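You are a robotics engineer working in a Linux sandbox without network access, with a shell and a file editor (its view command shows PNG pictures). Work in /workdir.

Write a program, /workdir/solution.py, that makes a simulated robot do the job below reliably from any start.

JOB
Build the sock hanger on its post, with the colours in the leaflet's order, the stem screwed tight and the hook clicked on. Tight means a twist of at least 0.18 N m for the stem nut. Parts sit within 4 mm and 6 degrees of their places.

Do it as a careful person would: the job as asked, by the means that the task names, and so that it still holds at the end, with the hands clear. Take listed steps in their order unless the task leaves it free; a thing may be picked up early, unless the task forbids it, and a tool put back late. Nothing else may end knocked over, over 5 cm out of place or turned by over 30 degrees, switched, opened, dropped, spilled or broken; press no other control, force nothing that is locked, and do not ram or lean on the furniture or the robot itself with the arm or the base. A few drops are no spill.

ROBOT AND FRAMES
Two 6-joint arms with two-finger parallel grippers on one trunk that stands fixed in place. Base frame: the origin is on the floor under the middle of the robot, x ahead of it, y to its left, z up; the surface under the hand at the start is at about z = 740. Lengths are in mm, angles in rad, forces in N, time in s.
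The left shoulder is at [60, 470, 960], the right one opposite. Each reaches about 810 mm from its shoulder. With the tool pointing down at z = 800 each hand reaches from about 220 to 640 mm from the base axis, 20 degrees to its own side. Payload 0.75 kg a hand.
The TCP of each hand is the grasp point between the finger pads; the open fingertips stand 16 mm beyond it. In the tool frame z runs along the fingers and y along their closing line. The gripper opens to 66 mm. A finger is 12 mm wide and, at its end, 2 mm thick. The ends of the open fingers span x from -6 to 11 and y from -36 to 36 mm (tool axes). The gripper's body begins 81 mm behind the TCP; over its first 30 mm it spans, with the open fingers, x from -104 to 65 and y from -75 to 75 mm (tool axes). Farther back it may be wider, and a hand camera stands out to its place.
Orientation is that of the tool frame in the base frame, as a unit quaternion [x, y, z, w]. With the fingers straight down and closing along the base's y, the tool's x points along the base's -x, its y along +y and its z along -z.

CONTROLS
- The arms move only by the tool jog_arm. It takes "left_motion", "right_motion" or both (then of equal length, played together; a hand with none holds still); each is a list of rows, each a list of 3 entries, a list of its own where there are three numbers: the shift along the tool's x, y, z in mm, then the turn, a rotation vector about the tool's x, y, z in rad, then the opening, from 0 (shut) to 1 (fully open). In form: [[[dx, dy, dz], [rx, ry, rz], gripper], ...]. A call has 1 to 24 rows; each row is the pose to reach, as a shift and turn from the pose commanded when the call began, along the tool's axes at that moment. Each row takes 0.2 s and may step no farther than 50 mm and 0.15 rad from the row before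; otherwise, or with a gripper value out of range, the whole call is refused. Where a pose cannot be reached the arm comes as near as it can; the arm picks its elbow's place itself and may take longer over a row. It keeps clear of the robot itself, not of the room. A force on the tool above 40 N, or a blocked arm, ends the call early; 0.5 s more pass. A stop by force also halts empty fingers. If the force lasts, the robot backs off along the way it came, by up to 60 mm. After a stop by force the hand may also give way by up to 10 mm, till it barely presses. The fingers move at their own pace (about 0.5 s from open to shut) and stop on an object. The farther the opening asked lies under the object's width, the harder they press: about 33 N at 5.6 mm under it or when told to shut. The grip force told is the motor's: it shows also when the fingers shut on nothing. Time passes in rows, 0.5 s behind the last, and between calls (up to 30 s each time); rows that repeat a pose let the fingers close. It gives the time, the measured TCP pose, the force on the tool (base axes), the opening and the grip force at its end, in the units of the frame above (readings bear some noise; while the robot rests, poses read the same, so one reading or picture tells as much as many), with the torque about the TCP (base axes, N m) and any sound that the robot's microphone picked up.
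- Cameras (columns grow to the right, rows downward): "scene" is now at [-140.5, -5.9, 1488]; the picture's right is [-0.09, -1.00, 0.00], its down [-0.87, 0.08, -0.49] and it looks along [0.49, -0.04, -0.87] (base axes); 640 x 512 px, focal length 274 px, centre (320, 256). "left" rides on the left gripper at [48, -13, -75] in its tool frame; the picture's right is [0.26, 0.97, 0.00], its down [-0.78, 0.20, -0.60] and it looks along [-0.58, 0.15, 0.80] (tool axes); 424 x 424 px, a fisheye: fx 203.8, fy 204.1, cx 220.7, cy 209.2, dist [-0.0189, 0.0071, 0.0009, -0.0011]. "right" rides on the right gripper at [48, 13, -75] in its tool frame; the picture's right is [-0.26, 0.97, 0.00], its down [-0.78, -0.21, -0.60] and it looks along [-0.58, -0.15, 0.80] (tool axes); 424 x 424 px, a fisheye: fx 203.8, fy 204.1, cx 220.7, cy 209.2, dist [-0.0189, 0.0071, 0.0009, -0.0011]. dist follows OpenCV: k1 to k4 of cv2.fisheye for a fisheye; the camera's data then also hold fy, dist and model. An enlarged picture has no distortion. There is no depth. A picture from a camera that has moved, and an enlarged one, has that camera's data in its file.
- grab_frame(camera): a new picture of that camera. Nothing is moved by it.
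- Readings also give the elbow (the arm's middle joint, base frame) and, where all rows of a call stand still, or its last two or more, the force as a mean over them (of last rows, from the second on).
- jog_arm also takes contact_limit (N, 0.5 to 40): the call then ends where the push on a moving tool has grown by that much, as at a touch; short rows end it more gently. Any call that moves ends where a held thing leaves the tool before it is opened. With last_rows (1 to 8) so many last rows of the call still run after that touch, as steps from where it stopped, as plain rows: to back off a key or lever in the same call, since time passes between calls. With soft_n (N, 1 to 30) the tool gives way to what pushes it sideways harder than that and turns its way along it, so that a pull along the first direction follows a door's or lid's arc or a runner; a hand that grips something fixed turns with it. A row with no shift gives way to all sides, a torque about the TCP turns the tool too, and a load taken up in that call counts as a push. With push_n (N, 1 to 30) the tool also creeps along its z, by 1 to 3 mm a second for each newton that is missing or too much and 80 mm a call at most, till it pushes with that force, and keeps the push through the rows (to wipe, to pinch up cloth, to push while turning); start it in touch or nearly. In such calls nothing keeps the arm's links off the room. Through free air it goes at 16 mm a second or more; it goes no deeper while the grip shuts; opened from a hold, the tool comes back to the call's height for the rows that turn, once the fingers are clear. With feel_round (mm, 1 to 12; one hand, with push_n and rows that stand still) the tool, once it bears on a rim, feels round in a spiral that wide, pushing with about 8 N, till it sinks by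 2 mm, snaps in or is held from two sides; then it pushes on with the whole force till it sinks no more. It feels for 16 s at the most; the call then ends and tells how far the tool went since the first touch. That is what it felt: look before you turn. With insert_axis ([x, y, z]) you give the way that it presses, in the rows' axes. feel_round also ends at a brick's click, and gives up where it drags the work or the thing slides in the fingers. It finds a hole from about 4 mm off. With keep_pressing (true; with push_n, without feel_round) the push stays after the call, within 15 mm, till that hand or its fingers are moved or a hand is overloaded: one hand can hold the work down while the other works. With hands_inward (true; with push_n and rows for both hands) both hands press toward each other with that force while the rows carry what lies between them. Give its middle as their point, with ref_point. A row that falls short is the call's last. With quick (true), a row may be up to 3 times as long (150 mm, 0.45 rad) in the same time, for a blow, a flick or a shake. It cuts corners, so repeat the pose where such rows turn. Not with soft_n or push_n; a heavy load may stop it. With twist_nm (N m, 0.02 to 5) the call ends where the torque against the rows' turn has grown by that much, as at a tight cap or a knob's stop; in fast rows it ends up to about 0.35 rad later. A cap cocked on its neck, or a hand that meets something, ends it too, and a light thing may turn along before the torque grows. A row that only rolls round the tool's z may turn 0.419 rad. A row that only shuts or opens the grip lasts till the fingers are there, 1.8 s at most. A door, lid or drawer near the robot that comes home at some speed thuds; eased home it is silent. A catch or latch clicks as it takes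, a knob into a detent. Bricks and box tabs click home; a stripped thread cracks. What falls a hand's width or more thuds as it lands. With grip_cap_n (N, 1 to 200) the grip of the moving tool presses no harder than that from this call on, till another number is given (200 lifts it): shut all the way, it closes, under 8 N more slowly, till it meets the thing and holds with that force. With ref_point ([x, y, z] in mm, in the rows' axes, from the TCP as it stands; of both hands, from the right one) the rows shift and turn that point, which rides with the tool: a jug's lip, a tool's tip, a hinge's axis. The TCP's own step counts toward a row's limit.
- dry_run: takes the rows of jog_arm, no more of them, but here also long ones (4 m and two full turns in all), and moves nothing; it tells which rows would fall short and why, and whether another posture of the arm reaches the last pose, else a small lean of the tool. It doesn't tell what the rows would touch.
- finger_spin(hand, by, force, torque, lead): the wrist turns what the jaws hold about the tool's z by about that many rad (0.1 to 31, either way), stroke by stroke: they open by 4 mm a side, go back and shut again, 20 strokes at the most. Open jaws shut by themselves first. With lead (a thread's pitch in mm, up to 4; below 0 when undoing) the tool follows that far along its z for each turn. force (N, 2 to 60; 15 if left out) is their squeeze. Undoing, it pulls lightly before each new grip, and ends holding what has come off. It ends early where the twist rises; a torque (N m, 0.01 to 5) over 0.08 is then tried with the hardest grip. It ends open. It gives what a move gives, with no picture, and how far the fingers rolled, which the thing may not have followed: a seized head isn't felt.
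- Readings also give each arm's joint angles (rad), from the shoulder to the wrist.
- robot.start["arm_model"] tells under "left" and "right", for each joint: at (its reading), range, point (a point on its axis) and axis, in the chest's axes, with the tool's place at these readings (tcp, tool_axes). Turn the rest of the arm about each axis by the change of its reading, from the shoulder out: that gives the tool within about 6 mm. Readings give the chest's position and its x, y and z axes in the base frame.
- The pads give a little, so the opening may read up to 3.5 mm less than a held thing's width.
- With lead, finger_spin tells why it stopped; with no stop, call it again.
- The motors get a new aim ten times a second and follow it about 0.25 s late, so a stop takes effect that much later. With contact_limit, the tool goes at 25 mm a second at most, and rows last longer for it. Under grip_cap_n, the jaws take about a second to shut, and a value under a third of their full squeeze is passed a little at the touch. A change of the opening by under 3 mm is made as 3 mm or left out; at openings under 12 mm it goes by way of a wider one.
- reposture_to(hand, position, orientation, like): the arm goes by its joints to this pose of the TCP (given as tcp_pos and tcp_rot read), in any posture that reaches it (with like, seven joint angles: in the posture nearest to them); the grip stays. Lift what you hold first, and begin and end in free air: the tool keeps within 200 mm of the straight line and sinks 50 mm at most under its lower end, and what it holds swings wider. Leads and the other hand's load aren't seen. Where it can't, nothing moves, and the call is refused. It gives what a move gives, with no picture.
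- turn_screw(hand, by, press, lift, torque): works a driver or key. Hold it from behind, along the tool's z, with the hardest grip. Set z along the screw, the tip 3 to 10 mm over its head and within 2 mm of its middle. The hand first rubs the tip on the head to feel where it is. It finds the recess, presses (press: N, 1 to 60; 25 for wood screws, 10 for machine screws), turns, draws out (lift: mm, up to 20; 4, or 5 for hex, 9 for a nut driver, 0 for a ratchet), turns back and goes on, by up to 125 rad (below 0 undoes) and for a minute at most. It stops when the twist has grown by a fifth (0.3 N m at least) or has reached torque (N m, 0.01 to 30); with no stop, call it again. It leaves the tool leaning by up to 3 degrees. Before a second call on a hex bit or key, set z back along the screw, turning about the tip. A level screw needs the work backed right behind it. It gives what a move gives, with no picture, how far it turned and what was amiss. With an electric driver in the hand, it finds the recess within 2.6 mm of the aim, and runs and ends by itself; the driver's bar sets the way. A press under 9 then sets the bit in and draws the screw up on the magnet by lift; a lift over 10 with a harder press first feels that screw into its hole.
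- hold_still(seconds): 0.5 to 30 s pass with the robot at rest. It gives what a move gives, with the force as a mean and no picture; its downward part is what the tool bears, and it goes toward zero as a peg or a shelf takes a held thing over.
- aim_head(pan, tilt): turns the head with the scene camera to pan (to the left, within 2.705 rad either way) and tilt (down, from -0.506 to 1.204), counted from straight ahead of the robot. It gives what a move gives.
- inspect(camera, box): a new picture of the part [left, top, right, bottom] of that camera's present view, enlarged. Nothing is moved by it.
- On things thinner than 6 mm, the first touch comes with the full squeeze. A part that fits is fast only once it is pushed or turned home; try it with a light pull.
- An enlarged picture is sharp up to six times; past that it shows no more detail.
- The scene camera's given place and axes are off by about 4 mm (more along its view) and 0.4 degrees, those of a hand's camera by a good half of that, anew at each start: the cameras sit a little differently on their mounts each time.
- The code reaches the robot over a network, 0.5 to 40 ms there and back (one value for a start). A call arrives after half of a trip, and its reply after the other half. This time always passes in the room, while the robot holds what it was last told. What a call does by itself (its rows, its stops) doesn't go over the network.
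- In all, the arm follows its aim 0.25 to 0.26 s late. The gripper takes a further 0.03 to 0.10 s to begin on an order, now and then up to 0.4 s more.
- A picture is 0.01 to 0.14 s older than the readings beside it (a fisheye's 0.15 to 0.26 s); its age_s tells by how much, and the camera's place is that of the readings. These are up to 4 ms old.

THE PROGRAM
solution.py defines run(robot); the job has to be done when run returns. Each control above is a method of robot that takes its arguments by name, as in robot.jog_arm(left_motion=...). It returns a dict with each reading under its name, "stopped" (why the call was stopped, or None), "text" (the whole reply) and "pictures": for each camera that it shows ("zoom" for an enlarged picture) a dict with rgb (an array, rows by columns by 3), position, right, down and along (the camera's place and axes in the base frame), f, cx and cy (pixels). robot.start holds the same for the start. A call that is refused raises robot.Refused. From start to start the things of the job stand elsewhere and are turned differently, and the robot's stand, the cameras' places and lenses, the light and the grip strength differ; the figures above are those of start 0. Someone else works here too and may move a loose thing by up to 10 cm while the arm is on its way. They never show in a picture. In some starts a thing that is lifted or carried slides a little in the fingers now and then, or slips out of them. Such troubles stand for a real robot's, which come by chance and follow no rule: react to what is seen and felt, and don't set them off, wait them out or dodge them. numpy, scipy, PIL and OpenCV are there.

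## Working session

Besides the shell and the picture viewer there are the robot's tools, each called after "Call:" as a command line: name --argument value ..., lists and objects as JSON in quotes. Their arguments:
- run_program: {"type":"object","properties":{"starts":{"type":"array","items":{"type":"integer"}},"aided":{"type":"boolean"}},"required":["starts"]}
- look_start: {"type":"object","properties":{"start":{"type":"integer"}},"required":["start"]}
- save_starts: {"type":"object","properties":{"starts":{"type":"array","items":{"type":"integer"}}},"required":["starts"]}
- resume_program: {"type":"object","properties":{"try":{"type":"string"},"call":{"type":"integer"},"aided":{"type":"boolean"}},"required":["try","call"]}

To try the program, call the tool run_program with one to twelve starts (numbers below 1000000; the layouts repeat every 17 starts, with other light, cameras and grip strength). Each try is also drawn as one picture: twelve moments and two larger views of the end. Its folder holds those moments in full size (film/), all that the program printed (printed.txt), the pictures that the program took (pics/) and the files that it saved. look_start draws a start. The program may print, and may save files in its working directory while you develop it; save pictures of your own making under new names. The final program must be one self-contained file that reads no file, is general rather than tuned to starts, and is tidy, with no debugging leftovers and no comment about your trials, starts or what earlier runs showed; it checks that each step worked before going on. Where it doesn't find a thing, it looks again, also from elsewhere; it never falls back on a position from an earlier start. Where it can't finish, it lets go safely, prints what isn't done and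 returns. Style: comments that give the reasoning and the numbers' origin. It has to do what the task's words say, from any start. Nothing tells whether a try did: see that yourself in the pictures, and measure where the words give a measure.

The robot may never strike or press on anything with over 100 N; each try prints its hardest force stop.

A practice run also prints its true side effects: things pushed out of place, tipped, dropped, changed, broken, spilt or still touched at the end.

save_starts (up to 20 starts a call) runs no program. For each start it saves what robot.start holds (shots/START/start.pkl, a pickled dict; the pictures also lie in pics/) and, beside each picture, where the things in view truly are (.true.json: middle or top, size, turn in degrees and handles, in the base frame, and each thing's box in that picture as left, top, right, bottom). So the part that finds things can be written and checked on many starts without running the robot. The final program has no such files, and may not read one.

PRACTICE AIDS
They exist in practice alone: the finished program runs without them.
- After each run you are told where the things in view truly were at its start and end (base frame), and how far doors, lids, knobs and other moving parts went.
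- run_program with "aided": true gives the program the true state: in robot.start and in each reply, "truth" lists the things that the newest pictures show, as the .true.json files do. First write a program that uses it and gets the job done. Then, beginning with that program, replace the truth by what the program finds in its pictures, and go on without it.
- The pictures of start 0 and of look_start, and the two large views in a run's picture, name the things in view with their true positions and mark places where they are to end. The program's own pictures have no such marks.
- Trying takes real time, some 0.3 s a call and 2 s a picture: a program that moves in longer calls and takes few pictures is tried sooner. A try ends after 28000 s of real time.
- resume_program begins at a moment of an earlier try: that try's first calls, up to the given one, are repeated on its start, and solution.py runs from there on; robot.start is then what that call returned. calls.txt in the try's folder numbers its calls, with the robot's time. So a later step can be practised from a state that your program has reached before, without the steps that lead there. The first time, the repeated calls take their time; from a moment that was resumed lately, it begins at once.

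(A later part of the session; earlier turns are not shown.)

```bash
cd /workdir; grep -h -E "TRY|TROUBLE" runs/032_*/say.txt | cut -c1-260 | sed 's/TRY //'
```

```text
 234 old left [3,9/-5t] 4 (  4.2   3.9  -1.1|-17  13  -0) (  2.4   5.0  -1.3| -8   5  16) ( -0.2   3.9  -1.5|  7  -3   8) ( -1.5   3.6   0.8| -5   6   5) ( -1.8   3.8   0.7| -3   4  18) FAIL ( -0.5   2.2  -0.4| -2   4  18) -0.1
 272 b1 left [3,9/-5t] 4 (  1.3   5.3   3.9|  2  -2  -5) (  3.4   3.6  -2.0|  8  -6   1) (  1.2  -0.1  -3.8| 19  -9   2) (  1.6  -1.5 -10.8|-16  19  -1) (  1.2  -1.2 -19.0|  1   1   4) OK (  1.0  -0.4 -19.5|  0   2   4) 1.4
 299 b2 left [3,9/-5t] 4 (  5.7   3.5  -0.8|-16  12  -1) (  4.3   4.5  -3.4| -3   3   8) (  1.2   0.1  -4.7| 20  -8  -0) (  1.0  -1.5  -9.7| -0   6  -3) (  1.0  -1.1 -16.8|  7  -4   2) OK (  2.3  -0.2 -17.1|  7  -4   3) -0.9
 335 old left [3,9/-5t] 12 (  5.1   3.7   2.9|  5   5  -3) (  6.0   4.9  -1.5| -0  -1  10) ( -1.0  -1.4  -4.4| 13  13  -2) ( -1.5  -1.5  -5.5| -9 -10  -3) ( -0.3  -0.3 -11.3|-11 -10  -0) OK ( -0.1   0.0 -11.3|-11 -10  -0) 0.6
 360 b1 left [3,9/-5t] 12 (  4.2   4.5   3.1|-11  -9   1) (  3.8   3.7  -1.9| -6  -6   8) ( -2.2  -1.6  -2.6| 17  17  -4) ( -2.7  -1.8  -3.7|-11  -9   0) ( -2.5  -1.3 -11.5|  8   7   6) OK (  0.7   0.5 -13.2|  6   7   5) 3.7
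 460 b2 left [3,9/-5t] 12 (  3.7   3.8   2.6| -0   1   3) (  2.6   3.1  -5.2|  0   0   3) ( -4.2  -3.6  -5.8| 15  15  -3) ( -4.4  -2.7  -4.0| -9  -6  -0) ( -3.5  -1.6 -10.0| -9  -7   1) OK ( -3.5   0.5 -17.5| -9  -7   1) -4.9
 501 old left [3,9/-5t] 8 (-22.7  33.1 -25.0|  9  -8   1) (-20.0  29.9 -32.5| -4   5   2) (-27.3  21.9 -27.6|  1  -2  -1) (-35.8  21.8 -31.0| -8   6   1) (-34.5  24.9 -40.3| -4   4  -0) OK (-35.3  24.4 -40.9| -5   3   0) 1.7
 541 b1 left [3,9/-5t] 8 (-19.3  25.2  -9.2| -2   2   1) (-22.2  27.9 -30.0| 11 -12  -1) (-44.0  24.5 -53.4| 13  -9   4) (-56.5  10.6 -58.5| 18 -17  -3) (-58.4   7.9 -66.1|-12  11   5) OK (-67.4   8.3 -64.5|-13  11   4) -15.5
 546 TROUBLE the left arm was stopped: stopped in row 16 (left hand): the force on the tool passed its limit at 40 N (the readings are from after the stop); the commanded pose is now the measured one 
 613 old left [3,9/-5t] 4 (  5.3   2.7  -0.0|-21  16  -2) (  3.4   2.4  -4.4|-10   7  14) (  2.9   2.6  -4.2| 21 -12   4) ( -2.7  -1.5  -2.7|-16  15   4) ( -3.0  -1.0  -2.7| -2   2  14) FAIL ( -5.6  -0.1   0.0| -2   2  13) -0.7
 640 b1 left [3,9/-5t] 4 (  4.8   3.7   0.5|-22  16  -2) (  4.4   2.8  -2.4| 12  -9   4) (  1.9  -0.2  -3.8| 20  -9   2) (  2.2  -1.5  -5.3|-16  19  -1) (  2.1  -1.3 -11.8|  5  -3   3) OK (  1.5  -0.1 -11.9|  6  -3   3) -0.2
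 680 b2 left [3,9/-5t] 4 (  5.3   2.9   1.0|-21  15  -2) (  4.8   3.3  -1.9| 14 -12   1) (  1.0   0.2  -2.4| 19  -7   0) (  1.0  -0.4  -2.4|-14  18  -2) (  1.2  -0.4  -9.5| -7   9   4) OK (  0.4   0.3 -10.8| -3   6   3) 0.4
 719 old left [3,9/-5t] 12 (  4.3   4.3   3.4| -7  -5   1) (  5.2   5.1  -1.3|  2   1  12) ( -0.5  -0.2  -1.6| 16  15  -4) ( -0.6  -0.1  -3.6| -9  -8   1) ( -0.2  -0.1 -11.5|-14 -13   0) OK ( -0.2   0.3 -12.1|-12 -12   1) 0.1
 741 b1 left [3,9/-5t] 12 (  4.0   3.5   3.0|  5   4  -7) (  1.9   2.6  -1.7| -8  -8   6) ( -1.4  -1.3  -1.2| 18  18  -4) ( -2.5  -3.9   0.8|-12 -10   5) ( -2.5  -4.0   0.7| -5  -2  10) FAIL ( -1.8  -3.2   0.6| -4  -2  10) 0.3
 765 b2 left [3,9/-5t] 12 (  3.7   3.8   3.0|-11  -9   0) (  3.2   3.2  -1.7| -2  -2   6) ( -3.0  -9.5  -0.1| 11  11   0) ( -4.7 -14.8   1.2|-14 -12   4) ( -4.4 -15.3   1.1|  2   3  11) FAIL ( -4.9 -14.7   0.8|  2   3  12) -0.9
 801 old left [3,9/-5t] 8 (  3.4   3.2   3.0| -3   5   1) (  3.7   2.9  -2.4|  1  -4   9) (  0.5  -1.4  -4.2|-12  16  -0) ( -0.5  -1.0  -6.4| -8   8  -1) ( -0.3  -0.5 -11.6|-12  12  -0) OK ( -0.6   0.4 -14.3|-12  11   0) 2.1
 830 b1 left [3,9/-5t] 8 (  4.7   3.4   4.6|-12  14   0) (  2.5   4.3  -1.6|-11  13   2) ( -0.1  -1.2  -2.3| -8  15   2) ( -0.5  -1.6  -4.5| -8  10   2) (  0.2  -0.8 -11.0| -7   8   1) OK ( -0.9   0.1 -14.2| -3   4   2) 1.0
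 854 b2 left [3,9/-5t] 8 (  4.0   3.8   2.7|-12  15  -2) (  4.2   3.3  -1.4|  1   0   6) (  0.9  -0.3  -3.9| 16 -10   4) (  0.3  -0.7  -6.7|-14  17  -1) (  0.3  -0.6 -13.5| -4   5   2) OK ( -1.0   0.1 -17.7| -4   5   3) 1.3
1121 old right [3,9/-5t] 0 (  4.6   4.6   2.7| -3   3  -3) (  3.7   5.6  -2.6| -8   4  15) (  0.9   4.7  -2.3| 17 -12   5) ( -4.4  -1.1  -0.6|-13  12   5) ( -5.7   0.5  -0.6| -4   3  16) FAIL ( -6.1   0.8   0.5| -6   5  15) 0.6
1152 b1 right [3,9/-5t] 0 (  3.2   4.7   3.4|  3  -0  -5) (  4.4   3.7  -2.6| -9   7   4) (  2.9   2.2  -2.8| 19  -9   5) (  2.9  -2.1  -9.9|-16  18  -2) (  4.2  -2.0 -21.0| -5   6   3) OK (  4.2  -1.2 -20.9| -4   6   4) -0.5
1245 b2 right [3,9/-5t] 0 (  4.1   4.1   3.4| 15 -11  -0) (  6.4   4.4  -0.5|  4  -4   9) (  2.4  -0.8  -0.4| 18  -7   7) (  4.0  -3.2  -9.7|-17  19  -4) (  4.6  -2.0 -17.2| -4   6   4) OK (  0.2  -0.3 -16.3| -3   6   4) 2.2
1277 old right [3,9/-5t] 8 (  4.4   3.9   3.3|-11  -9  -0) (  4.8   5.2  -1.9|  2   1   9) ( -1.5   0.4  -3.8| 17  15  -3) ( -1.6   0.0  -3.7|-10  -9   0) ( -1.7   0.4 -12.3|-14 -14  -0) OK (  0.5   0.8 -12.1|-15 -13   0) 1.5
1305 b1 right [3,9/-5t] 8 (  3.7   4.0   2.6|  5   5  -5) (  3.8   3.6  -1.7| -1  -0   9) ( -1.6  -1.8  -3.2| 17  17  -5) ( -2.4  -2.5  -4.9|-10  -8   1) ( -2.1  -2.0 -13.2|  9   9   4) OK ( -7.2  -0.5 -14.9|  8   9   4) 1.0
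1388 b2 right [3,9/-5t] 8 (  4.4   3.9   2.1| 13  12  -6) (  2.4   2.5  -5.5| -2  -2   1) ( -6.0  -4.2  -7.7| 14  15  -3) ( -9.2  -1.9  -7.4|-12  -8   2) ( -9.6  -0.5  -9.3|  2   5   9) OK ( -8.1   1.3 -13.6|  2   4   8) 1.8
1469 old right [3,9/-5t] 12 (  4.0   3.6   2.6| -7   7   0) (  2.0   5.8 -12.2|-14  14  -2) ( -5.4  -3.7 -11.8| -7   8  -3) ( -3.6  -2.7  -9.1| -2   1   2) ( -4.3  -1.8 -13.4| -9   7   1) OK (  0.6   0.1 -11.8| -9   7   2) -1.6
1497 b1 right [3,9/-5t] 12 (  4.9   3.5   3.2|-11  14  -1) (  4.4   4.2  -1.6|-10  11   5) (  0.7  -1.1  -3.2| -4  10   0) (  0.3  -1.2  -7.3|-14  15   1) ( -0.7  -0.1 -16.3| -6   8   4) OK ( -0.3   0.2 -15.9| -5   7   1) 0.5
1524 b2 right [3,9/-5t] 12 (  3.9   3.5   2.7| 15 -18  -3) (  3.8   3.2  -1.6| -1   3   3) (  0.5  -0.2  -3.9| -3  12  -2) (  0.3  -0.6  -7.6|-15  19  -0) ( -0.1  -0.4 -15.5| -7  10   3) OK ( -0.4   0.0 -15.0| -8   9   2) 0.9
 168 old left [3,9/-40t] 4 (  4.3   2.6   3.1| 10  -8  -1) (  2.0   3.8  -2.3|  3  -2   8) (  0.6   3.9  -2.5| 19 -12   6) ( -1.3   4.5  -0.8|  3  -0   7) ( -2.5   4.4  -0.8|  0   1  11) FAIL ( -3.0   5.0   0.1| -1   1  10) -0.1
 202 b1 left [3,9/-40t] 4 (  3.6   3.7   3.1|  0  -1  -7) (  3.0   3.8  -1.9| -6   3   8) (  1.4  -0.3  -4.1| 16  -7   1) (  1.8  -2.0  -6.6| -5   8   5) (  1.7  -1.5 -14.3|  3  -2   5) OK (  1.4  -0.1 -16.1|  1  -1   4) -2.0
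 228 b2 left [3,9/-40t] 4 (  4.6   4.1   3.2| -2   1  -2) (  4.7   3.4  -2.4|  4  -4   7) (  1.5   0.7  -4.9| 12  -3   3) (  1.2  -1.1  -8.6| -2   6   4) (  1.5  -0.8 -14.8|  6  -6   5) OK (  1.6  -0.1 -15.0|  5  -4   3) -1.3
 262 old left [3,9/-40t] 8 (  3.6   4.1   3.0| 14 -17  -6) (  4.5   4.3  -3.7| -7   8   9) (  0.1   0.4  -5.8| -8  12   1) ( -0.5  -1.0  -4.9| 11 -10  -5) ( -0.9   0.3 -12.6| -8   8   5) OK (  0.2   0.1  -6.4| -7   7   3) 2.9
 290 b1 left [3,9/-40t] 8 (  3.9   3.9   3.1| 15 -17  -6) (  3.7   3.8  -1.5| -8   8   6) (  0.8  -1.4  -4.2|  9  -7   5) (  0.6  -3.0  -6.2|  2   3  -7) (  1.1  -2.2 -13.1| -6   6   7) OK ( -1.6  -0.1 -12.2| -4   7   6) -3.9
 330 b2 left [3,9/-40t] 8 (  4.1   3.5   2.2| -8   9   3) (  4.0   3.7  -1.6| -1  -0   6) (  1.6  -0.7  -3.4| -1   9   2) (  0.8  -2.0  -5.1|  5  -0  -6) (  1.0  -1.5 -14.3| -5   7   5) OK ( -0.4   0.4 -16.3| -4   6   4) -1.6
 368 old left [3,9/-40t] 12 (  3.8   4.4   2.9| -6  -5   5) (  4.3   3.7  -3.4| -9  -6  10) ( -2.7  -1.1  -2.6| 14  13  -7) ( -3.4  -1.4  -5.7|-10  -9   2) ( -2.2  -0.3 -13.5|-12 -12   1) OK ( -0.1   0.6 -12.4|-12 -12   0) -0.4
 395 b1 left [3,9/-40t] 12 (  3.8   3.5   2.5|  9   7  -7) (  3.4   3.5  -1.6| -9  -9   7) ( -0.9  -1.6  -0.9| 18  17  -8) ( -1.5  -2.1   0.4| -9  -7   3) ( -1.1  -1.4  -5.8| -1   0   5) OK ( -0.3   0.4  -7.8| -4  -4   5) 0.5
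 421 b2 left [3,9/-40t] 12 (  3.9   4.1   2.6|  7   6  -2) (  3.8   3.0  -1.7| -4  -3   7) (  1.1 -11.4  -0.1| 11  10  -3) (  3.0 -19.6   0.8|-12 -11   6) (  3.8 -20.7   1.0| -6  -3  11) FAIL (  3.6 -20.3   0.6| -5  -1  10) 0.1
 692 old right [3,9/+0t] 0 (  4.2   4.2   1.2|  2  -1  -3) (  3.2   4.9  -1.0| -2   1  15) ( -1.7   1.9  -1.6| 10  -7   6) ( -3.2   1.7   1.0|  7  -8   7) ( -4.1   3.0   0.7| -2   2  21) FAIL ( -2.0   3.8   0.1| -2   2  20) -2.2
 716 b1 right [3,9/+0t] 0 (  4.1   3.6   2.7|  6  -6   0) (  4.3   3.4  -1.7| -2   2   9) (  0.6  -0.6  -2.6| 12  -4   1) (  0.5  -1.4  -5.2| -1   4   0) (  0.9  -1.0 -13.4|  1   2   4) OK (  0.8   0.5 -14.0|  0   2   4) -0.2
 739 b2 right [3,9/+0t] 0 (  3.8   4.2   2.8| -8   7  -1) (  3.5   4.0  -1.8|  4  -4   4) (  0.7  -0.5  -1.5| 11  -2   1) (  0.3  -1.1  -2.5|  5  -0  -1) (  0.4  -0.1  -8.6| -2   5   4) OK (  0.6   0.5  -9.2| -2   5   4) -0.7
 788 old right [3,9/+0t] 4 (  4.5   4.8   1.4|  2   2  -6) (  4.8   3.8  -5.3| -0  -1   8) (  2.9  -3.2  -7.8| 19  20   3) (  1.3  -4.4 -10.1| -8 -11  -1) (  2.0  -3.2 -14.4|-10 -14  -4) OK (  0.3   0.0 -10.7|-10 -13  -4) 0.8
 815 b1 right [3,9/+0t] 4 (  4.5   4.6   2.4|-14 -15  -2) (  4.6   4.6  -2.6| 10  11  -0) (  0.8  -1.1  -4.7| 19  22   5) ( -0.3  -2.2  -6.6|-10  -9  -2) (  0.5  -2.0 -14.9|  2   1   4) OK (  0.4   0.1 -14.9|  1   3   3) 0.5
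 842 b2 right [3,9/+0t] 4 (  3.9   3.6   3.3| 12  13  -0) (  4.9   4.3  -2.1|  8   9   4) ( -0.3  -1.6  -2.8| 20  25   5) ( -1.4  -2.5  -2.5| -5  -5   1) ( -0.9  -2.2 -11.2|  1   3   3) OK ( -0.0  -0.1 -11.5|  1   2   3) 0.2
 873 old right [3,9/+0t] 12 (  4.1   3.8   3.0| -6  12   1) (  4.5   2.8  -1.7| -1  -2  13) (  4.0  -0.0  -1.8| -4   7   7) (  2.0  -1.7   0.5|  8  -8   4) (  2.2  -1.9   0.1| -1   2  18) FAIL (  2.1  -1.5   0.6| -1   1  18) 1.0
 900 b1 right [3,9/+0t] 12 (  5.0   3.3   3.0|  2  -5  -0) (  4.3   3.9  -1.4| -0   1   7) (  0.5   0.1  -2.6| -3  13   1) ( -0.1  -0.3  -5.5|  6  -4  -4) ( -0.2   0.3 -13.8| -1   3   4) OK ( -0.4  -0.1 -14.0| -0   2   4) 0.2
 929 b2 right [3,9/+0t] 12 (  4.0   3.0   3.6| -4   7   1) (  2.9   4.4  -1.8| -6   8   5) (  0.1  -0.1  -2.3| -8  20   4) ( -0.2  -0.9  -4.3| 12  -8  -0) ( -0.3  -0.8 -11.9| -1   3   4) OK ( -0.0  -0.3 -12.0| -1   2   4) -0.0
```

```bash
cd /workdir && wc -l src/*.py && ls dev && cat src/c_arm.py
```

```text
   106 src/a_geometry.py
   457 src/b_vision.py
   333 src/c_arm.py
   145 src/d_parts.py
   180 src/e_world.py
   184 src/f_survey.py
   234 src/g_grasps.py
   506 src/h_handling.py
   242 src/i_mounting.py
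   122 src/j_job.py
  2509 total
a1.py
a10.py
a11.py
a12.py
a13.py
a14.py
a2.py
a3.py
a4.py
a5.py
a6.py
a7.py
a8.py
a9.py
base.py
build.py
calib.py
e1.py
e10.py
e11.py
e12.py
e13.py
e14.py
e15.py
e16.py
e17.py
e18.py
e2.py
e3.py
e4.py
e5.py
e6.py
e7.py
e8.py
e9.py
ed.py
fake.py
fing.py
fing2.py
k1.py
kin.py
lib0.py
mont.py
off.py
resume.py
s1.py
see.py
show.py
showm.py
shows.py
spy.py
st1.py
st2.py
t1.py
t10.py
t11.py
t12.py
t13.py
t14.py
t15.py
t16.py
t17.py
t18.py
t19.py
t2.py
t20.py
t21.py
t3.py
t4.py
t5.py
t6.py
t7.py
t8.py
t9.py
worlds.pkl


# ---------------------------------------------------------------------------
# Arm kinematics; the lengths follow from the joint points in robot.start["arm_model"]
# ---------------------------------------------------------------------------

UPPER_ARM, FOREARM, WRIST_TO_TCP, UPPER_BEND = 305.94, 300.0, 199.7, 0.1974
# The joints' ranges less a margin. The wrist stays bent, since its neighbours spin round
# when it passes through straight, and so does the elbow (0.197 is straight).
JOINT_LOW = np.array([-2.9, -1.7, 0.34, -2.9, 0.22, -3.02])
JOINT_HIGH = np.array([2.9, 1.15, 3.0, 2.9, 2.12, 3.02])


def shoulder(side):
    """side is +1 for the right arm and -1 for the left, whose rolling joints count the other way."""
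    return np.array([60.0, -470.0 * side, 960.0])


def joint_frames(side, q):
    q = np.moveaxis(np.asarray(q, float), -1, 0)
    waist = shift(*shoulder(side)) @ rot_z(side * q[0])
    elbow = waist @ rot_y(q[1] + UPPER_BEND) @ shift(z=UPPER_ARM) @ rot_y(q[2] - UPPER_BEND)
    wrist = elbow @ rot_z(side * q[3]) @ shift(z=FOREARM) @ rot_y(q[4])
    return waist, elbow, wrist, wrist @ rot_z(side * q[5]) @ shift(z=WRIST_TO_TCP)


def forward(side, q):
    return joint_frames(side, q)[3]


def jacobian(side, q):
    waist, elbow, wrist, tool = joint_frames(side, q)
    joints = ((waist, 2, side), (waist, 1, 1), (elbow, 1, 1), (elbow, 2, side), (wrist, 1, 1), (wrist, 2, side))
    axes = np.array([F[:3, k] * sign for F, k, sign in joints])
    levers = np.array([tool[:3, 3] - F[:3, 3] for F, _, _ in joints])
    return np.c_[np.cross(axes, levers), axes].T


def inverse(side, T):
    """The elbow-up joint angles for T; beyond reach, those of the stretched arm."""
    w = T[..., :3, 3] - WRIST_TO_TCP * T[..., :3, 2] - shoulder(side)
    d = np.linalg.norm(w, axis=-1)
    down = np.arccos(w[..., 2] / d)
    upper = down - np.arccos(np.clip((UPPER_ARM ** 2 + d * d - FOREARM ** 2) / (2 * UPPER_ARM * d), -1, 1))
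    fore = down + np.arccos(np.clip((FOREARM ** 2 + d * d - UPPER_ARM ** 2) / (2 * FOREARM * d), -1, 1))
    M = rot_y(-fore) @ rot_z(-heading(w)) @ T
    return np.stack([side * heading(w), upper - UPPER_BEND, fore - upper + UPPER_BEND,
                     side * np.arctan2(M[..., 1, 2], M[..., 0, 2]), np.arccos(np.clip(M[..., 2, 2], -1, 1)),
                     side * np.arctan2(M[..., 2, 1], -M[..., 2, 0])], -1)


def joint_room(q):
    return np.minimum(q - JOINT_LOW, JOINT_HIGH - q).min(-1)


def tool_at(p, towards, lean):
    """Fingers down at p, leaning by lean towards a heading; the camera is on the side they lean from."""
    return shift(*p) @ rot_z(towards) @ rot_y(np.pi - lean)


def eased(rows):
    """Shares 0..1 of a move that takes so many rows at full pace; a long one starts and ends slower."""
    n = max(1, int(np.ceil(rows)))
    steps = np.r_[0.5, np.ones(n - 1), 0.5] if n > 2 else np.ones(n)
    return np.cumsum(steps) / steps.sum()


# ---------------------------------------------------------------------------
# One hand: true poses in, rows out
# ---------------------------------------------------------------------------

FULL_OPENING = 66.0
# What makes the true pose differ from the one read: six joint zeros, the sag of the three
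# pitching joints, and what the fingertips leave unknown of the camera's seat (shift and turn).
# Their likely sizes:
ERROR_SIZES = np.r_[np.array([1.2, 1.2, 1.2, 2.5, 2.5, 2.5, 0.4, 0.4, 0.4]) * DEG, [0.7] * 3, [0.25 * DEG] * 3]
# How far a joint's command has to lead it (rad) to keep it sliding against its friction,
# backward and forward, as measured in free air. Each hand refines its own copy as it goes.
SLIDING_LEAD = np.array([[-0.003, -0.033, -0.014, -0.002, -0.004, -0.002],
                         [0.003, -0.003, 0.002, 0.002, 0.001, 0.002]])
LEAD_PLAY = np.array([0.003, 0.015, 0.01, 0.001, 0.004, 0.001])
STIFFNESS = np.array([80, 300, 260, 45, 45, 10])      # N m per rad that a joint trails its command


class Link:
    """The robot's calls, and the newest reply that had readings."""

    def __init__(self, robot):
        self.robot, self.reply = robot, robot.start
        self.heard = ""                       # the sounds picked up since this was last cleared

    def ask(self, name, **arguments):
        try:
            return getattr(self.robot, name)(**arguments)
        except self.robot.Refused as refusal:
            raise Trouble(f"{name} was refused: {refusal}")

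    def call(self, name, **arguments):
        self.reply = self.ask(name, **arguments)
        self.heard += str(self.reply.get("heard", ""))
        if self.reply.get("heard") or self.reply["stopped"]: say('HEARD', self.reply.get("heard"), self.reply["stopped"])  # DEV
        return self.reply

    def enlarge(self, camera, uv, margin, least):
        """An enlarged picture that holds these pixels of the camera, at least least pixels high."""
        size = np.array(self.robot.start["pictures"][camera]["rgb"].shape[1::-1], float)
        low, high = np.clip(uv.min(0) - margin, 0, size), np.clip(uv.max(0) + margin, 0, size)
        half = size / 2 * min(1.0, max(((high - low) / size).max(), least / size[1]))
        middle = np.clip((low + high) / 2, half, size - half)
        box = np.r_[middle - half, middle + half].round().astype(int).tolist()
        return View(self.ask("inspect", camera=camera, box=box)["pictures"]["zoom"])


class Hand:
    def __init__(self, link, name):
        self.link, self.name, self.side = link, name, 1 if name == "right" else -1
        self.errors = np.zeros(len(ERROR_SIZES))
        self.fix = np.eye(4)                  # what the cameras add to the error model at this place
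        self.lead = SLIDING_LEAD.copy()
        self.command = None                   # the commanded pose, while it is known
        self.opening = self.width
        self.load = self.grasp = None         # the thing in the fingers, and how it was taken
        self.posts = []                       # while it watches the other hand: (cost, pose) to do so from
        self.lens = link.reply["pictures"][name]
        self.mount = inv(self.reading) @ View(self.lens).camera
        self.seat = np.zeros(6)               # the camera's nudge on its mount, as the fingertips show it

    def told(self, key):
        return self.link.reply[f"{self.name}_{key}"]

    @property
    def width(self):
        return float(self.told("grip_width"))

    def shut_on(self, width):
        """Whether the fingers are shut on a thing this wide; the pads give by up to 3.5 mm."""
        return -4.0 < self.width - width < 1.5

    @property
    def reading(self):
        return pose(Rotation.from_quat(self.told("tcp_rot")).as_matrix(), self.told("tcp_pos"))

    @property
    def joints(self):
        """The joint readings, sharpened by the TCP reading, which has the finer digits."""
        q = np.delete(np.array(self.told("joint angles"), float), 2)
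        J = jacobian(self.side, q)[:3] / 0.1
        miss = (self.reading[:3, 3] - forward(self.side, q)[:3, 3]) / 0.1
        return q + np.linalg.solve(J.T @ J + np.eye(6) / 0.0006 ** 2, J.T @ miss)

    def leave(self):
        """Forget what holds only for the place where the hand has been."""
        self.fix, self.posts = np.eye(4), []

    def offsets(self, q, errors=None):
        errors = self.errors if errors is None else errors
        pitch = np.cumsum(q[..., [1, 2, 4]], -1) + [UPPER_BEND, 0, 0]
        return errors[:6] + (np.sin(pitch) * errors[6:9]) @ np.eye(6)[[1, 2, 4]]

    def pose_at(self, q):
        return self.fix @ forward(self.side, q + self.offsets(q))

    def joints_for(self, T):
        q = inverse(self.side, inv(self.fix) @ T)
        return q - self.offsets(q - self.offsets(q))

    def room(self, T):
        """By how much (rad) the joints stay inside their limits at T; below 0 it is out of reach."""
        q = self.joints_for(T)
        return np.minimum(joint_room(q), joint_room(q + self.offsets(q) * [0, 0, 1, 0, 0, 0]))

    @property
    def at(self):
        return self.pose_at(self.joints)

    @property
    def gripper(self):
        return gripper_shape(round(self.width)), self.at

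    def true_camera(self, q, given, errors):
        return (forward(self.side, q + self.offsets(q, errors)) @ inv(forward(self.side, q))
                @ given @ nudged(np.eye(4), self.seat + errors[9:]))

    @property
    def eye(self):
        """The camera's true pose in the tool frame."""
        return self.mount @ nudged(np.eye(4), self.seat + self.errors[9:])

    # -- pictures -----------------------------------------------------------

    def pixels(self, P):
        """Fisheye pixels of points given in the tool frame."""
        Q = apply(inv(self.eye), P)
        angle = np.arctan2(np.hypot(Q[:, 0], Q[:, 1]), Q[:, 2])
        angle = angle * (1 + self.lens["dist"][0] * angle ** 2 + self.lens["dist"][1] * angle ** 4)
        return unit(Q[:, :2]) * (self.lens["f"] * angle)[:, None] + [self.lens["cx"], self.lens["cy"]]

    def look(self, points, margin=12):
        """An enlarged picture round the points. Its camera is the true one, not the one given."""
        uv = self.pixels(apply(inv(self.at), np.atleast_2d(points)))
        view = self.link.enlarge(self.name, uv, margin, 75)
        view.given, view.joints = view.camera, self.joints
        view.camera = self.fix @ self.true_camera(view.joints, view.given, self.errors)
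        view.hiders = [self.gripper]
        return view

    # -- motion -------------------------------------------------------------

    def command_for(self, q):
        """The pose to command for these joint angles; a pose cannot ask for an elbow beyond straight."""
        return forward(self.side, np.maximum(q, [-9, -9, UPPER_BEND + 0.07, -9, -9, -9]))

    def aim(self, q):
        """Command these joint angles outright, which also tells the pose that rows count from."""
        self.command, T = None, self.command_for(q)
        self.link.call("reposture_to", hand=self.name, position=T[:3, 3].tolist(),
                       orientation=Rotation.from_matrix(T[:3, :3]).as_quat().tolist(),
                       like=list(self.told("joint angles")))
        self.command = T

    def commanded(self):
        """The commanded pose. No reading tells it, so after a stop it is set anew where the hand is."""
        if self.command is None:
            self.aim(self.joints + self.lead.mean(0))
        return self.command

    def rows(self, poses):
        """The motion argument that commands these poses (as the motors count), a row each."""
        rows, turn = [], np.zeros(3)
        for S in inv(self.commanded()) @ poses:
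            short_way = rotvec(S)                         # past half a turn it has to go on the long way round
            turn = min(short_way, short_way - 2 * np.pi * unit(short_way), key=lambda v: norm(v - turn))
            rows.append([S[:3, 3].tolist(), turn.tolist(), float(np.clip(self.opening / FULL_OPENING, 0, 1))])
        return {self.name + "_motion": rows}

    def barred(self, path):
        """Whether the robot would cut this path of joint angles short, to keep clear of itself."""
        marks = path[np.unique(np.linspace(0, len(path) - 1, 24).round().astype(int))]
        text = self.link.ask("dry_run", **self.rows(self.command_for(marks + self.lead.mean(0))))["text"]
        if "every row" not in text: say('DRY', text[:200])  # DEV
        return "would meet" in text

    def send(self, poses, **options):
        """Command these poses, a row each. Returns why it stopped or was cut short, or None."""
        for start in range(0, len(poses), 24):
            chunk = poses[start:start + 24]
            reply = self.link.call("jog_arm", **self.rows(chunk), **options)
            short = "out of reach" in reply["text"]
            if short: say('SHORT', [v for k, v in reply.items() if 'out of reach' in k])  # DEV
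            self.command = None if reply["stopped"] or short or "push_n" in options else chunk[-1]
            if reply["stopped"] or short and "would meet" in reply["text"]:
                return reply["stopped"] or "it came too near the robot itself"
        return None

    def play(self, aims, **options):
        """Command these joint angles, with more rows put in where a step is too long for one."""
        poses, last = [], self.commanded()
        for T in self.command_for(aims):
            d = gap(last, T)
            n = int(max(norm(d[:3]) / 48, norm(d[3:]) / 0.145)) + 1
            poses += [nudged(last, d * (i + 1) / n) for i in range(n)]
            last = T
        return self.send(poses, **options)

    def leading(self, path):
        """The commands that take the joints along a path, each led by what its friction takes."""
        way = np.clip(np.diff(np.vstack([self.joints, path]), axis=0) / 0.0004, -1, 1)
        middle = self.lead.mean(0)
        return path + middle + way * (self.lead[1] - middle), way[-1]

    def follow(self, path, **options):
        """Move along a path of joint angles through free air, and learn from where it ends."""
        aims, way = self.leading(np.array(path))
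        # Joints left under load creep on, so the command ends in the middle of their friction.
        stopped = self.play(np.vstack([aims, aims[-1], path[-1] + self.lead.mean(0)]), **options)
        if stopped:
            raise Trouble(f"the {self.name} arm was stopped: {stopped}")
        miss = path[-1] - self.joints
        for j in np.nonzero((np.abs(way) == 1) & (np.abs(miss) < 0.02))[0]:
            self.lead[int(way[j] > 0), j] += 0.5 * np.clip(miss[j], -0.004, 0.004)
        self.lead = np.clip(self.lead, SLIDING_LEAD - LEAD_PLAY, SLIDING_LEAD + LEAD_PLAY)

    def line(self, target, pace=20.0, start=None):
        """Joint angles along the straight way to target, pace mm a row at most, eased at both ends."""
        start = self.at if start is None else start
        d = gap(start, target)
        shares = eased(max(norm(d[:3]) / pace, norm(d[3:]) / (0.004 * pace + 0.02)))
        return self.joints_for(np.array([nudged(start, d * s) for s in shares]))

    def swing(self, a, b, pace=40.0):
        """From joint angles a to b with every joint turning evenly: it keeps within reach and limits."""
        marks = forward(self.side, np.linspace(a, b, 7))
        steps = np.array([gap(A, B) for A, B in zip(marks, marks[1:])])
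        rows = 6 * max(np.linalg.norm(steps[:, :3], axis=1).max() / pace,
                       np.linalg.norm(steps[:, 3:], axis=1).max() / (0.0035 * pace))
        return a + np.outer(eased(rows), b - a)

    def settle(self, target, tolerance=0.7, tries=4):
        """Small moves until the TCP reads within tolerance of target. Returns what is left (mm)."""
        for _ in range(tries):
            d = gap(self.at, target)
            if norm(d[:3]) < tolerance and norm(d[3:]) < (0.3 + 0.5 * tolerance) * DEG:
                break
            self.aim(self.leading(self.joints_for(target)[None])[0][0])
        return norm(gap(self.at, target)[:3])

    def back_off(self, far):
        """Draw the fingers back along themselves, leaning them a little if the arm's reach asks for it."""
        T = self.at @ shift(z=-far)
        axis = unit(np.cross(shoulder(self.side) - T[:3, 3], T[:3, 2]))
        leaning = np.array([nudged(T, np.r_[0, 0, 0, axis * a * DEG]) for a in sorted(range(-15, 16), key=abs)])
        self.follow(self.line(leaning[np.minimum(self.room(leaning), 0).argmax()], 12))

    def pushing(self, q, force, point):
        """By how much the command leads the joint angles q when the tool pushes through a point."""
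        wrench = np.r_[force, np.cross(point - self.pose_at(q)[:3, 3], force)]
        return jacobian(self.side, q).T @ wrench / 1000 / STIFFNESS

    def bear(self, q, force, point):
        """With the tool blocked at the joint angles q, push with this force through a point.

        A command that merely lay beyond the work would also shove it sideways and twist it.
        """
        way, middle = np.sign(np.linalg.solve(jacobian(self.side, q), np.r_[force, 0, 0, 0])), self.lead.mean(0)
        return self.play(np.tile(q + middle + way * (self.lead[1] - middle) + self.pushing(q, force, point), (3, 1)))

    def relax(self):
        """Stop pressing: command the pose that the hand has."""
        self.play((self.joints + self.lead.mean(0))[None])

    def grip(self, opening):
        self.opening = opening
        self.send([self.commanded()] * 3)
```

```bash
cd /workdir && cat src/i_mounting.py && cat dev/e18.py
```

```text
# ---------------------------------------------------------------------------
# Mounting the parts
# ---------------------------------------------------------------------------

def height(seat, T):
    return float((inv(seat.T) @ T)[2, 3])


def present(world, hand, seat, attempt=0):
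    """Hold the load over its seat, with the other hand watching. Returns the way in, another at each attempt."""
    thing, mate = hand.load, world.other(hand)
    costs = seat.costs(hand, [hand.grasp], world.standing(), 1.0)[:, 0]
    ways = seat.ways[np.argsort(costs)[:max(1, (costs < costs.min() + 0.9).sum())]]
    way = ways[attempt % len(ways)]
    say('way', np.argsort(costs)[attempt % len(ways)], np.sort(costs)[:len(ways)])  # DEV
    tools = way @ inv(thing.held)
    if norm((mate.at - seat.T)[:3, 3]) < 170:
        world.park(mate)
    world.go(hand, tools[0])
    watch(world, hand, thing, way[[0, -1]], np.array([tools[0], tools[-1], tools[-1] @ shift(z=-APPROACH)]))
    return way


def take_aim(world, hand, seat, part):
    """Measure and correct until the load hangs at this pose, just clear of its seat."""
    thing = hand.load
    for turn in range(4):
        if not measure(world, hand, thing, seat, two_sides=turn > 0):
            raise Trouble(f"the cameras do not find the {thing.name} over its seat")
        slip = gap(hand.grasp.T, inv(thing.held))
        if norm(slip[:3]) > 8 or norm(slip[3:]) > 8 * DEG:    # the way in was chosen for another grasp
            hand.grasp = Grasp(inv(thing.held), hand.grasp.width, 0, hand.grasp.mounts)
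            raise Trouble(f"the {thing.name} has slid in the fingers")
        target = part @ inv(thing.held)
        off = norm(gap(hand.at @ thing.held, part)[:3])
        if off > 3:
            hand.follow(hand.line(target, 6))
        hand.settle(target, 0.6)
        if turn and off < 3:
            break


def drive(hand, path, pushes=0.0):
    """Go along a path of joint angles in touch with the work."""
    stopped = hand.play(hand.leading(path)[0] + pushes)
    if stopped:
        raise Trouble(f"the {hand.name} arm was stopped: {stopped}")


def press(hand, start, *tools):
    """Go slowly through these poses. The arm is soft: 3 mm too far presses with 2 N."""
    drive(hand, np.vstack([hand.line(T, 2, before) for before, T in zip((start,) + tools, tools)]))


def insert(world, hand, seat):
    """Lead the load into its seat, as far as it goes with a light push."""
    thing = hand.load

    def caught():
        """Well below the rim; had it slid down outside, it would be over 12 mm off to one side."""
        seen = measure(world, hand, thing, seat)
        x, y, z = (inv(seat.T) @ hand.at @ thing.held)[:3, 3]
        return seen and z < seat.mouth - 5 and np.hypot(x, y) < 7

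    for attempt in range(5):
        way = present(world, hand, seat, attempt)
        take_aim(world, hand, seat, way[1])
        press(hand, *way[1:-1] @ inv(thing.held))
        say('  deep', fmt(gap(np.eye(4), inv(seat.T) @ hand.at @ thing.held)))  # DEV
        if caught():
            break
        if thing not in world.arms:                       # a round hole can be found by feel
            hand.relax()
            hand.send([hand.commanded()] * 2, push_n=6, feel_round=3, insert_axis=(-hand.commanded()[2, :3]).tolist())
            say('  felt', hand.link.reply['text'][-300:])  # DEV
            if caught():
                break
        hand.follow(hand.line(way[0] @ inv(thing.held), 6))
    else:
        raise Trouble(f"the {thing.name} does not go into its place")
    press(hand, hand.at, shift(z=-4) @ way[-1] @ inv(thing.held))
    thing.mounted = True
    thing.T = shift(z=max(0.0, height(seat, hand.at @ thing.held)) - height(seat, way[-1])) @ way[-1]


def come_over(world, thing, seat, grasps):
    """Bring the best suited hand 12 mm above one of these grasps of a mounted part, and measure there.

    Returns the hand and the grasp.
    """
    costs = [pick_costs(hand, thing.T, grasps, world.standing(thing)) for hand in world.hands]
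    h, k = np.unravel_index(np.argmin(costs), np.shape(costs))
    if np.isinf(costs[h][k]):
        raise Trouble(f"no hand can get at the {thing.name} in its place")
    hand, grasp = world.hands[h], grasps[k]
    above = shift(z=12) @ thing.T @ grasp.T
    world.park(world.other(hand))
    hand.opening = grasp.width and grasp.width + PICK_GAP
    world.go(hand, above @ shift(z=-30))
    hand.follow(hand.line(above, 10))
    watch(world, hand, thing, thing.T[None], np.array([above, thing.T @ grasp.T, above @ shift(z=-APPROACH)]))
    measure(world, hand, thing, seat)
    hand.settle(shift(z=12) @ thing.T @ grasp.T, 1.0)
    return hand, grasp


def seen_home(world, hand, thing, seat, tolerance):
    seen = measure(world, hand, thing, seat)
    say('  seated', thing.name, seen, fmt(gap(np.eye(4), inv(seat.T) @ thing.T)))  # DEV
    return seen and height(seat, thing.T) < tolerance


def press_home(world, hand, thing, seat):
    """A bar or disc that stands proud would hold the nut up: press it down with shut fingertips."""
    if hand.load is thing:
        let_go(hand)
    pokes, tolerance = (DISC_POKES, 2.0) if thing is world.disc else (ARM_POKES, 1.2)
    for overshoot in (6, 10, 16):
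        if seen_home(world, hand, thing, seat, tolerance):
            return
        hand = come_over(world, thing, seat, pokes)[0]
        above = hand.at
        press(hand, above, shift(z=-12 - height(seat, thing.T) - overshoot) @ above)
        hand.follow(hand.line(above, 10))
        hand.back_off(25)
    if not seen_home(world, hand, thing, seat, tolerance):
        raise Trouble(f"the {thing.name} is not all the way down")


PITCH, THREAD = 1.25, 8.0     # an M8 thread; the nut takes it up over the last 8 mm
TIGHT = 0.18 + 0.05           # the twist asked for (N m), and what a reading of it may be off
STROKE_STEP = 8 * DEG         # just under the most that one row may turn


def plan_stroke(world, nut):
    """The hand and the tool's poses for the longest clockwise stroke round the nut.

    No hand reaches the nut from straight above, so the tool leans and swings round it.
    """
    turns, best = np.arange(2 * np.pi, -2 * np.pi, -STROKE_STEP), (None, [])
    for hand, grasp in itertools.product(world.hands, SCREW_GRASPS):
        tools = nut.T @ rot_z(turns) @ grasp.T
        q = hand.joints_for(tools)
        able = (hand.room(tools) > 0.08) & (hand.room(tools @ shift(z=-40)) > -0.05) & (q[:, 4] > 0.4)
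        able[1:] &= np.abs(np.diff(q, axis=0)).max(1) < 0.45
        able[able] = hand_clearance(hand, tools[able], grasp.width + 18, world.standing(nut)) > 6
        for ok, run in itertools.groupby(range(len(turns)), able.item):
            run = list(run)
            if ok and len(run) > len(best[1]):
                best = hand, tools[run]
    if len(best[1]) < 5:
        raise Trouble("no hand can turn the stem nut")
    return best


def stroke(hand, nut, tools, steps, force):
    """Swing through the tool's poses in so many steps, and give the torque about the vertical after each.

    The hand keeps the height that it has and bears down, so that the thread takes and the hub,
    which sits loosely in its cup, is not lifted.
    """
    level = shift(z=(hand.at - tools[0])[2, 3])
    for part in np.array_split(hand.joints_for(level @ tools[1:]), steps):
        drive(hand, part, [hand.pushing(q, -force * EZ, nut.T[:3, 3]) for q in part])
        yield hand.told("wrist_torque")[2]


def screw_tight(world, hand, nut, seat):
    """Screw the nut down stroke by stroke, the last of them in small steps, until it is tight."""
    if hand.load is nut:
        let_go(hand)
    left = height(seat, nut.T) if measure(world, hand, nut, seat) else 0.0
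    nut.T = seat.T @ shift(z=THREAD / 2)
    hand, tools = plan_stroke(world, nut)
    steps, wide = len(tools) - 1, 2 * NUT_RADIUS + 18
    lead = PITCH * steps * STROKE_STEP / (2 * np.pi)
    world.park(world.other(hand))
    hand.opening = wide
    world.go(hand, tools[0] @ shift(z=-40))
    hand.follow(hand.line(tools[0], 10))
    say('stroke', hand.name, len(tools), 'lean %.0f' % (angle_between(tools[0][:3, 2], -EZ) / DEG), 'left %.1f' % left)  # DEV
    # The torque that is read has the joints' friction in it, alike in every stroke. An empty stroke tells it.
    frictions = list(stroke(hand, nut, tools, steps, 0))
    say('  frictions', np.array(frictions))  # DEV
    for _ in range(int((THREAD + 3) / lead)):
        drive(hand, hand.joints_for(tools[-2::-1]))
        hand.settle(tools[0], 2.0, 3)
        hand.grip(0)
        if not hand.shut_on(2 * NUT_RADIUS):
            raise Trouble("the fingers missed the stem nut")
        left, twists = left - lead, [0.0]
        z0 = (hand.at - tools[0])[:3, 3]  # DEV
        idle = frictions if left < 1 else frictions[-1:]
        for torque, friction in zip(stroke(hand, nut, tools, len(idle), 6), idle):
            twists.append(torque - friction)
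            if min(twists[-2:]) > TIGHT:                  # two readings, since one alone may be a stray
                break
        say('  twists %.1f' % left, np.array(twists[1:]), hand.width, z0, (hand.at - tools[-1])[:3, 3], hand.told('force'))  # DEV
        hand.relax()
        hand.grip(wide)
        if min(twists[-2:]) > TIGHT:
            break
    else:
        raise Trouble("the stem nut does not come tight")
    nut.T = seat.T
    hand.back_off(30)
    watch(world, hand, nut, nut.T[None], hand.at[None])
    if not seen_home(world, hand, nut, seat, 2.0):
        raise Trouble("the stem nut is not down on the disc")
    nut.T = seat.T
    print(f"The stem nut is down, and tightened with {twists[-1]:.2f} N m.")


def push_until_click(hand, seat, give):
    """Push down ever harder, until the click or until the fingers have slid by give mm; then let go."""
    q, z = hand.joints, hand.at[2, 3]
    for force in range(6, 31, 3):                         # a push fit takes 5 to about 25 N
        stopped = hand.bear(q, -force * EZ, seat.T[:3, 3])
        say('  push', force, hand.at[:3, 3] - hand.pose_at(q)[:3, 3], hand.told('force'), hand.width)  # DEV
        if stopped or hand.link.reply.get("heard") or hand.at[2, 3] < z - give:
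            break
    hand.relax()
    let_go(hand)


def click_on(world, hand, hook, seat):
    """A pinch on the cap slides at about 20 N. If that is too little, the fingers stand on the cap."""
    def clicked():
        return seen_home(world, hand, hook, seat, 3.0) and "snap" in world.link.heard

    if hand.load is hook:
        push_until_click(hand, seat, 3.5)
    if not clicked():
        hand, grasp = come_over(world, hook, seat, SHOULDER_GRASPS)
        hand.follow(hand.line(shift(z=2) @ hook.T @ grasp.T, 5))
        hand.grip(0)
        press(hand, hand.at, shift(z=-5) @ hand.at)
        push_until_click(hand, seat, 8)
        if not clicked():
            raise Trouble("the hook has not clicked on")

def spot(hand, seat, corner):
    return apply(hand.at @ hand.load.held, [corner[0] * BAR_HALF, corner[1] * BAR_HALF, -TENON])

def state(hand, seat, corner):
    c = apply(inv(seat.T), spot(hand, seat, corner)); F = seat.T[:3, :3].T @ np.array(hand.told('force'))
    return '(%5.1f %5.1f %5.1f|%3.0f %3.0f %3.0f)' % (SOCKET_HALF - corner[0] * c[0], SOCKET_HALF - corner[1] * c[1], c[2], *(F * [-corner[0], -corner[1], 1]))

def old(hand, seat, way, corner, log):
    tools = way[1:-1] @ inv(hand.load.held)
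    for a, b in zip(tools, tools[1:]):
        aims = hand.line(b, 2, a)
        w = np.clip(np.diff(np.vstack([hand.joints_for(a), aims]), axis=0) / 0.0004, -1, 1); m = hand.lead.mean(0)
        hand.play(aims + m + w * (hand.lead[1] - m)); log()

def biased(fx, fy, fz, over, wig=0):
    def go(hand, seat, way, corner, log):
        R, c, held = seat.T[:3, :3], np.array([*corner, 0.0]), hand.load.held
        def stage(target, force, before):
            path = hand.line(target, 1.5); p = spot(hand, seat, corner)
            ramp = np.minimum(np.arange(1, len(path) + 1) / min(3, len(path)), 1)
            drive(hand, np.vstack([path, path[-1] + 0.5 * (path[-1] - (path[-2] if len(path) > 1 else hand.joints))]),
                  [hand.pushing(q, R @ (before + s * (force - before)), p) for q, s in zip([*path, path[-1]], [*ramp, 1])]); log()
        down, side = np.array([0, 0, -fz]), np.array([corner[0] * fx, corner[1] * fy, -fz])
        stage(shift(z=-5.5) @ way[1] @ inv(held), down, 0 * down)
        p = apply(inv(seat.T), spot(hand, seat, corner))
        goal = c * (SOCKET_HALF + over) + [0, 0, p[2] - 1]
        stage(shift(*R @ (goal - p)) @ hand.at, side, down)
        p = spot(hand, seat, corner)
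        stage(nudged(hand.at, np.r_[0, 0, -1.5, gap(hand.at @ held, seat.T)[3:]], p), side, side)
        stage(shift(z=-7) @ hand.at, side * [0.3, 0.5, 1], side)
    return go

STRATEGIES = dict(old=old, b1=biased(1.5, 3, 2, 1.5), b2=biased(2, 4, 1, 2))
PLAN = [(s, k) for k in (0, 1, 2) for s in STRATEGIES]
real_insert = insert
def insert(world, hand, seat):
    thing = hand.load
    present(world, hand, seat)
    costs = seat.costs(hand, [hand.grasp], world.standing(), 3.0)[:, 0]
    order = [k for k in np.argsort(costs) if np.isfinite(costs[k]) and k % 4 < 2]
    order = [k for i, k in enumerate(order) if k // 4 not in [j // 4 for j in order[:i]]]
    for n, (name, k) in enumerate(PLAN):
        k = order[k % len(order)]; way = seat.ways[k]; corner = list(itertools.product((-1, 1), repeat=2))[k // 4]
        hand.follow(hand.line(way[0] @ inv(thing.held), 6))
        for turn in range(2):
            measure(world, hand, thing, seat, two_sides=(n % 3 == 0 and turn == 1))
            if not turn: hand.follow(hand.line(way[1] @ inv(thing.held), 6))
            hand.settle(way[1] @ inv(thing.held), 0.6)
        out = [state(hand, seat, corner)]; h0 = thing.held
        STRATEGIES[name](hand, seat, way, corner, lambda: out.append(state(hand, seat, corner)))
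        measure(world, hand, thing, seat)
        ok = height(seat, hand.at @ thing.held) < 17.5
        say('TRY', name, hand.name, gname(hand.grasp), k, *out, 'OK' if ok else 'FAIL', state(hand, seat, corner), '%.1f' % (gap(h0, thing.held)[4] / DEG))
        hand.relax()
        hand.follow(hand.line(shift(z=16) @ nudged(hand.at, gap(hand.at @ thing.held, seat.T) * [1, 1, 0, 1, 1, 1], seat.T[:3, 3]) if ok else shift(z=8) @ hand.at, 3))
    COUNT.append(1)
    if len(COUNT) == 2: raise KeyboardInterrupt
    real_insert(world, hand, seat)
COUNT = []
real_run = run
def run(robot):
    try: real_run(robot)
    except KeyboardInterrupt: save()
```

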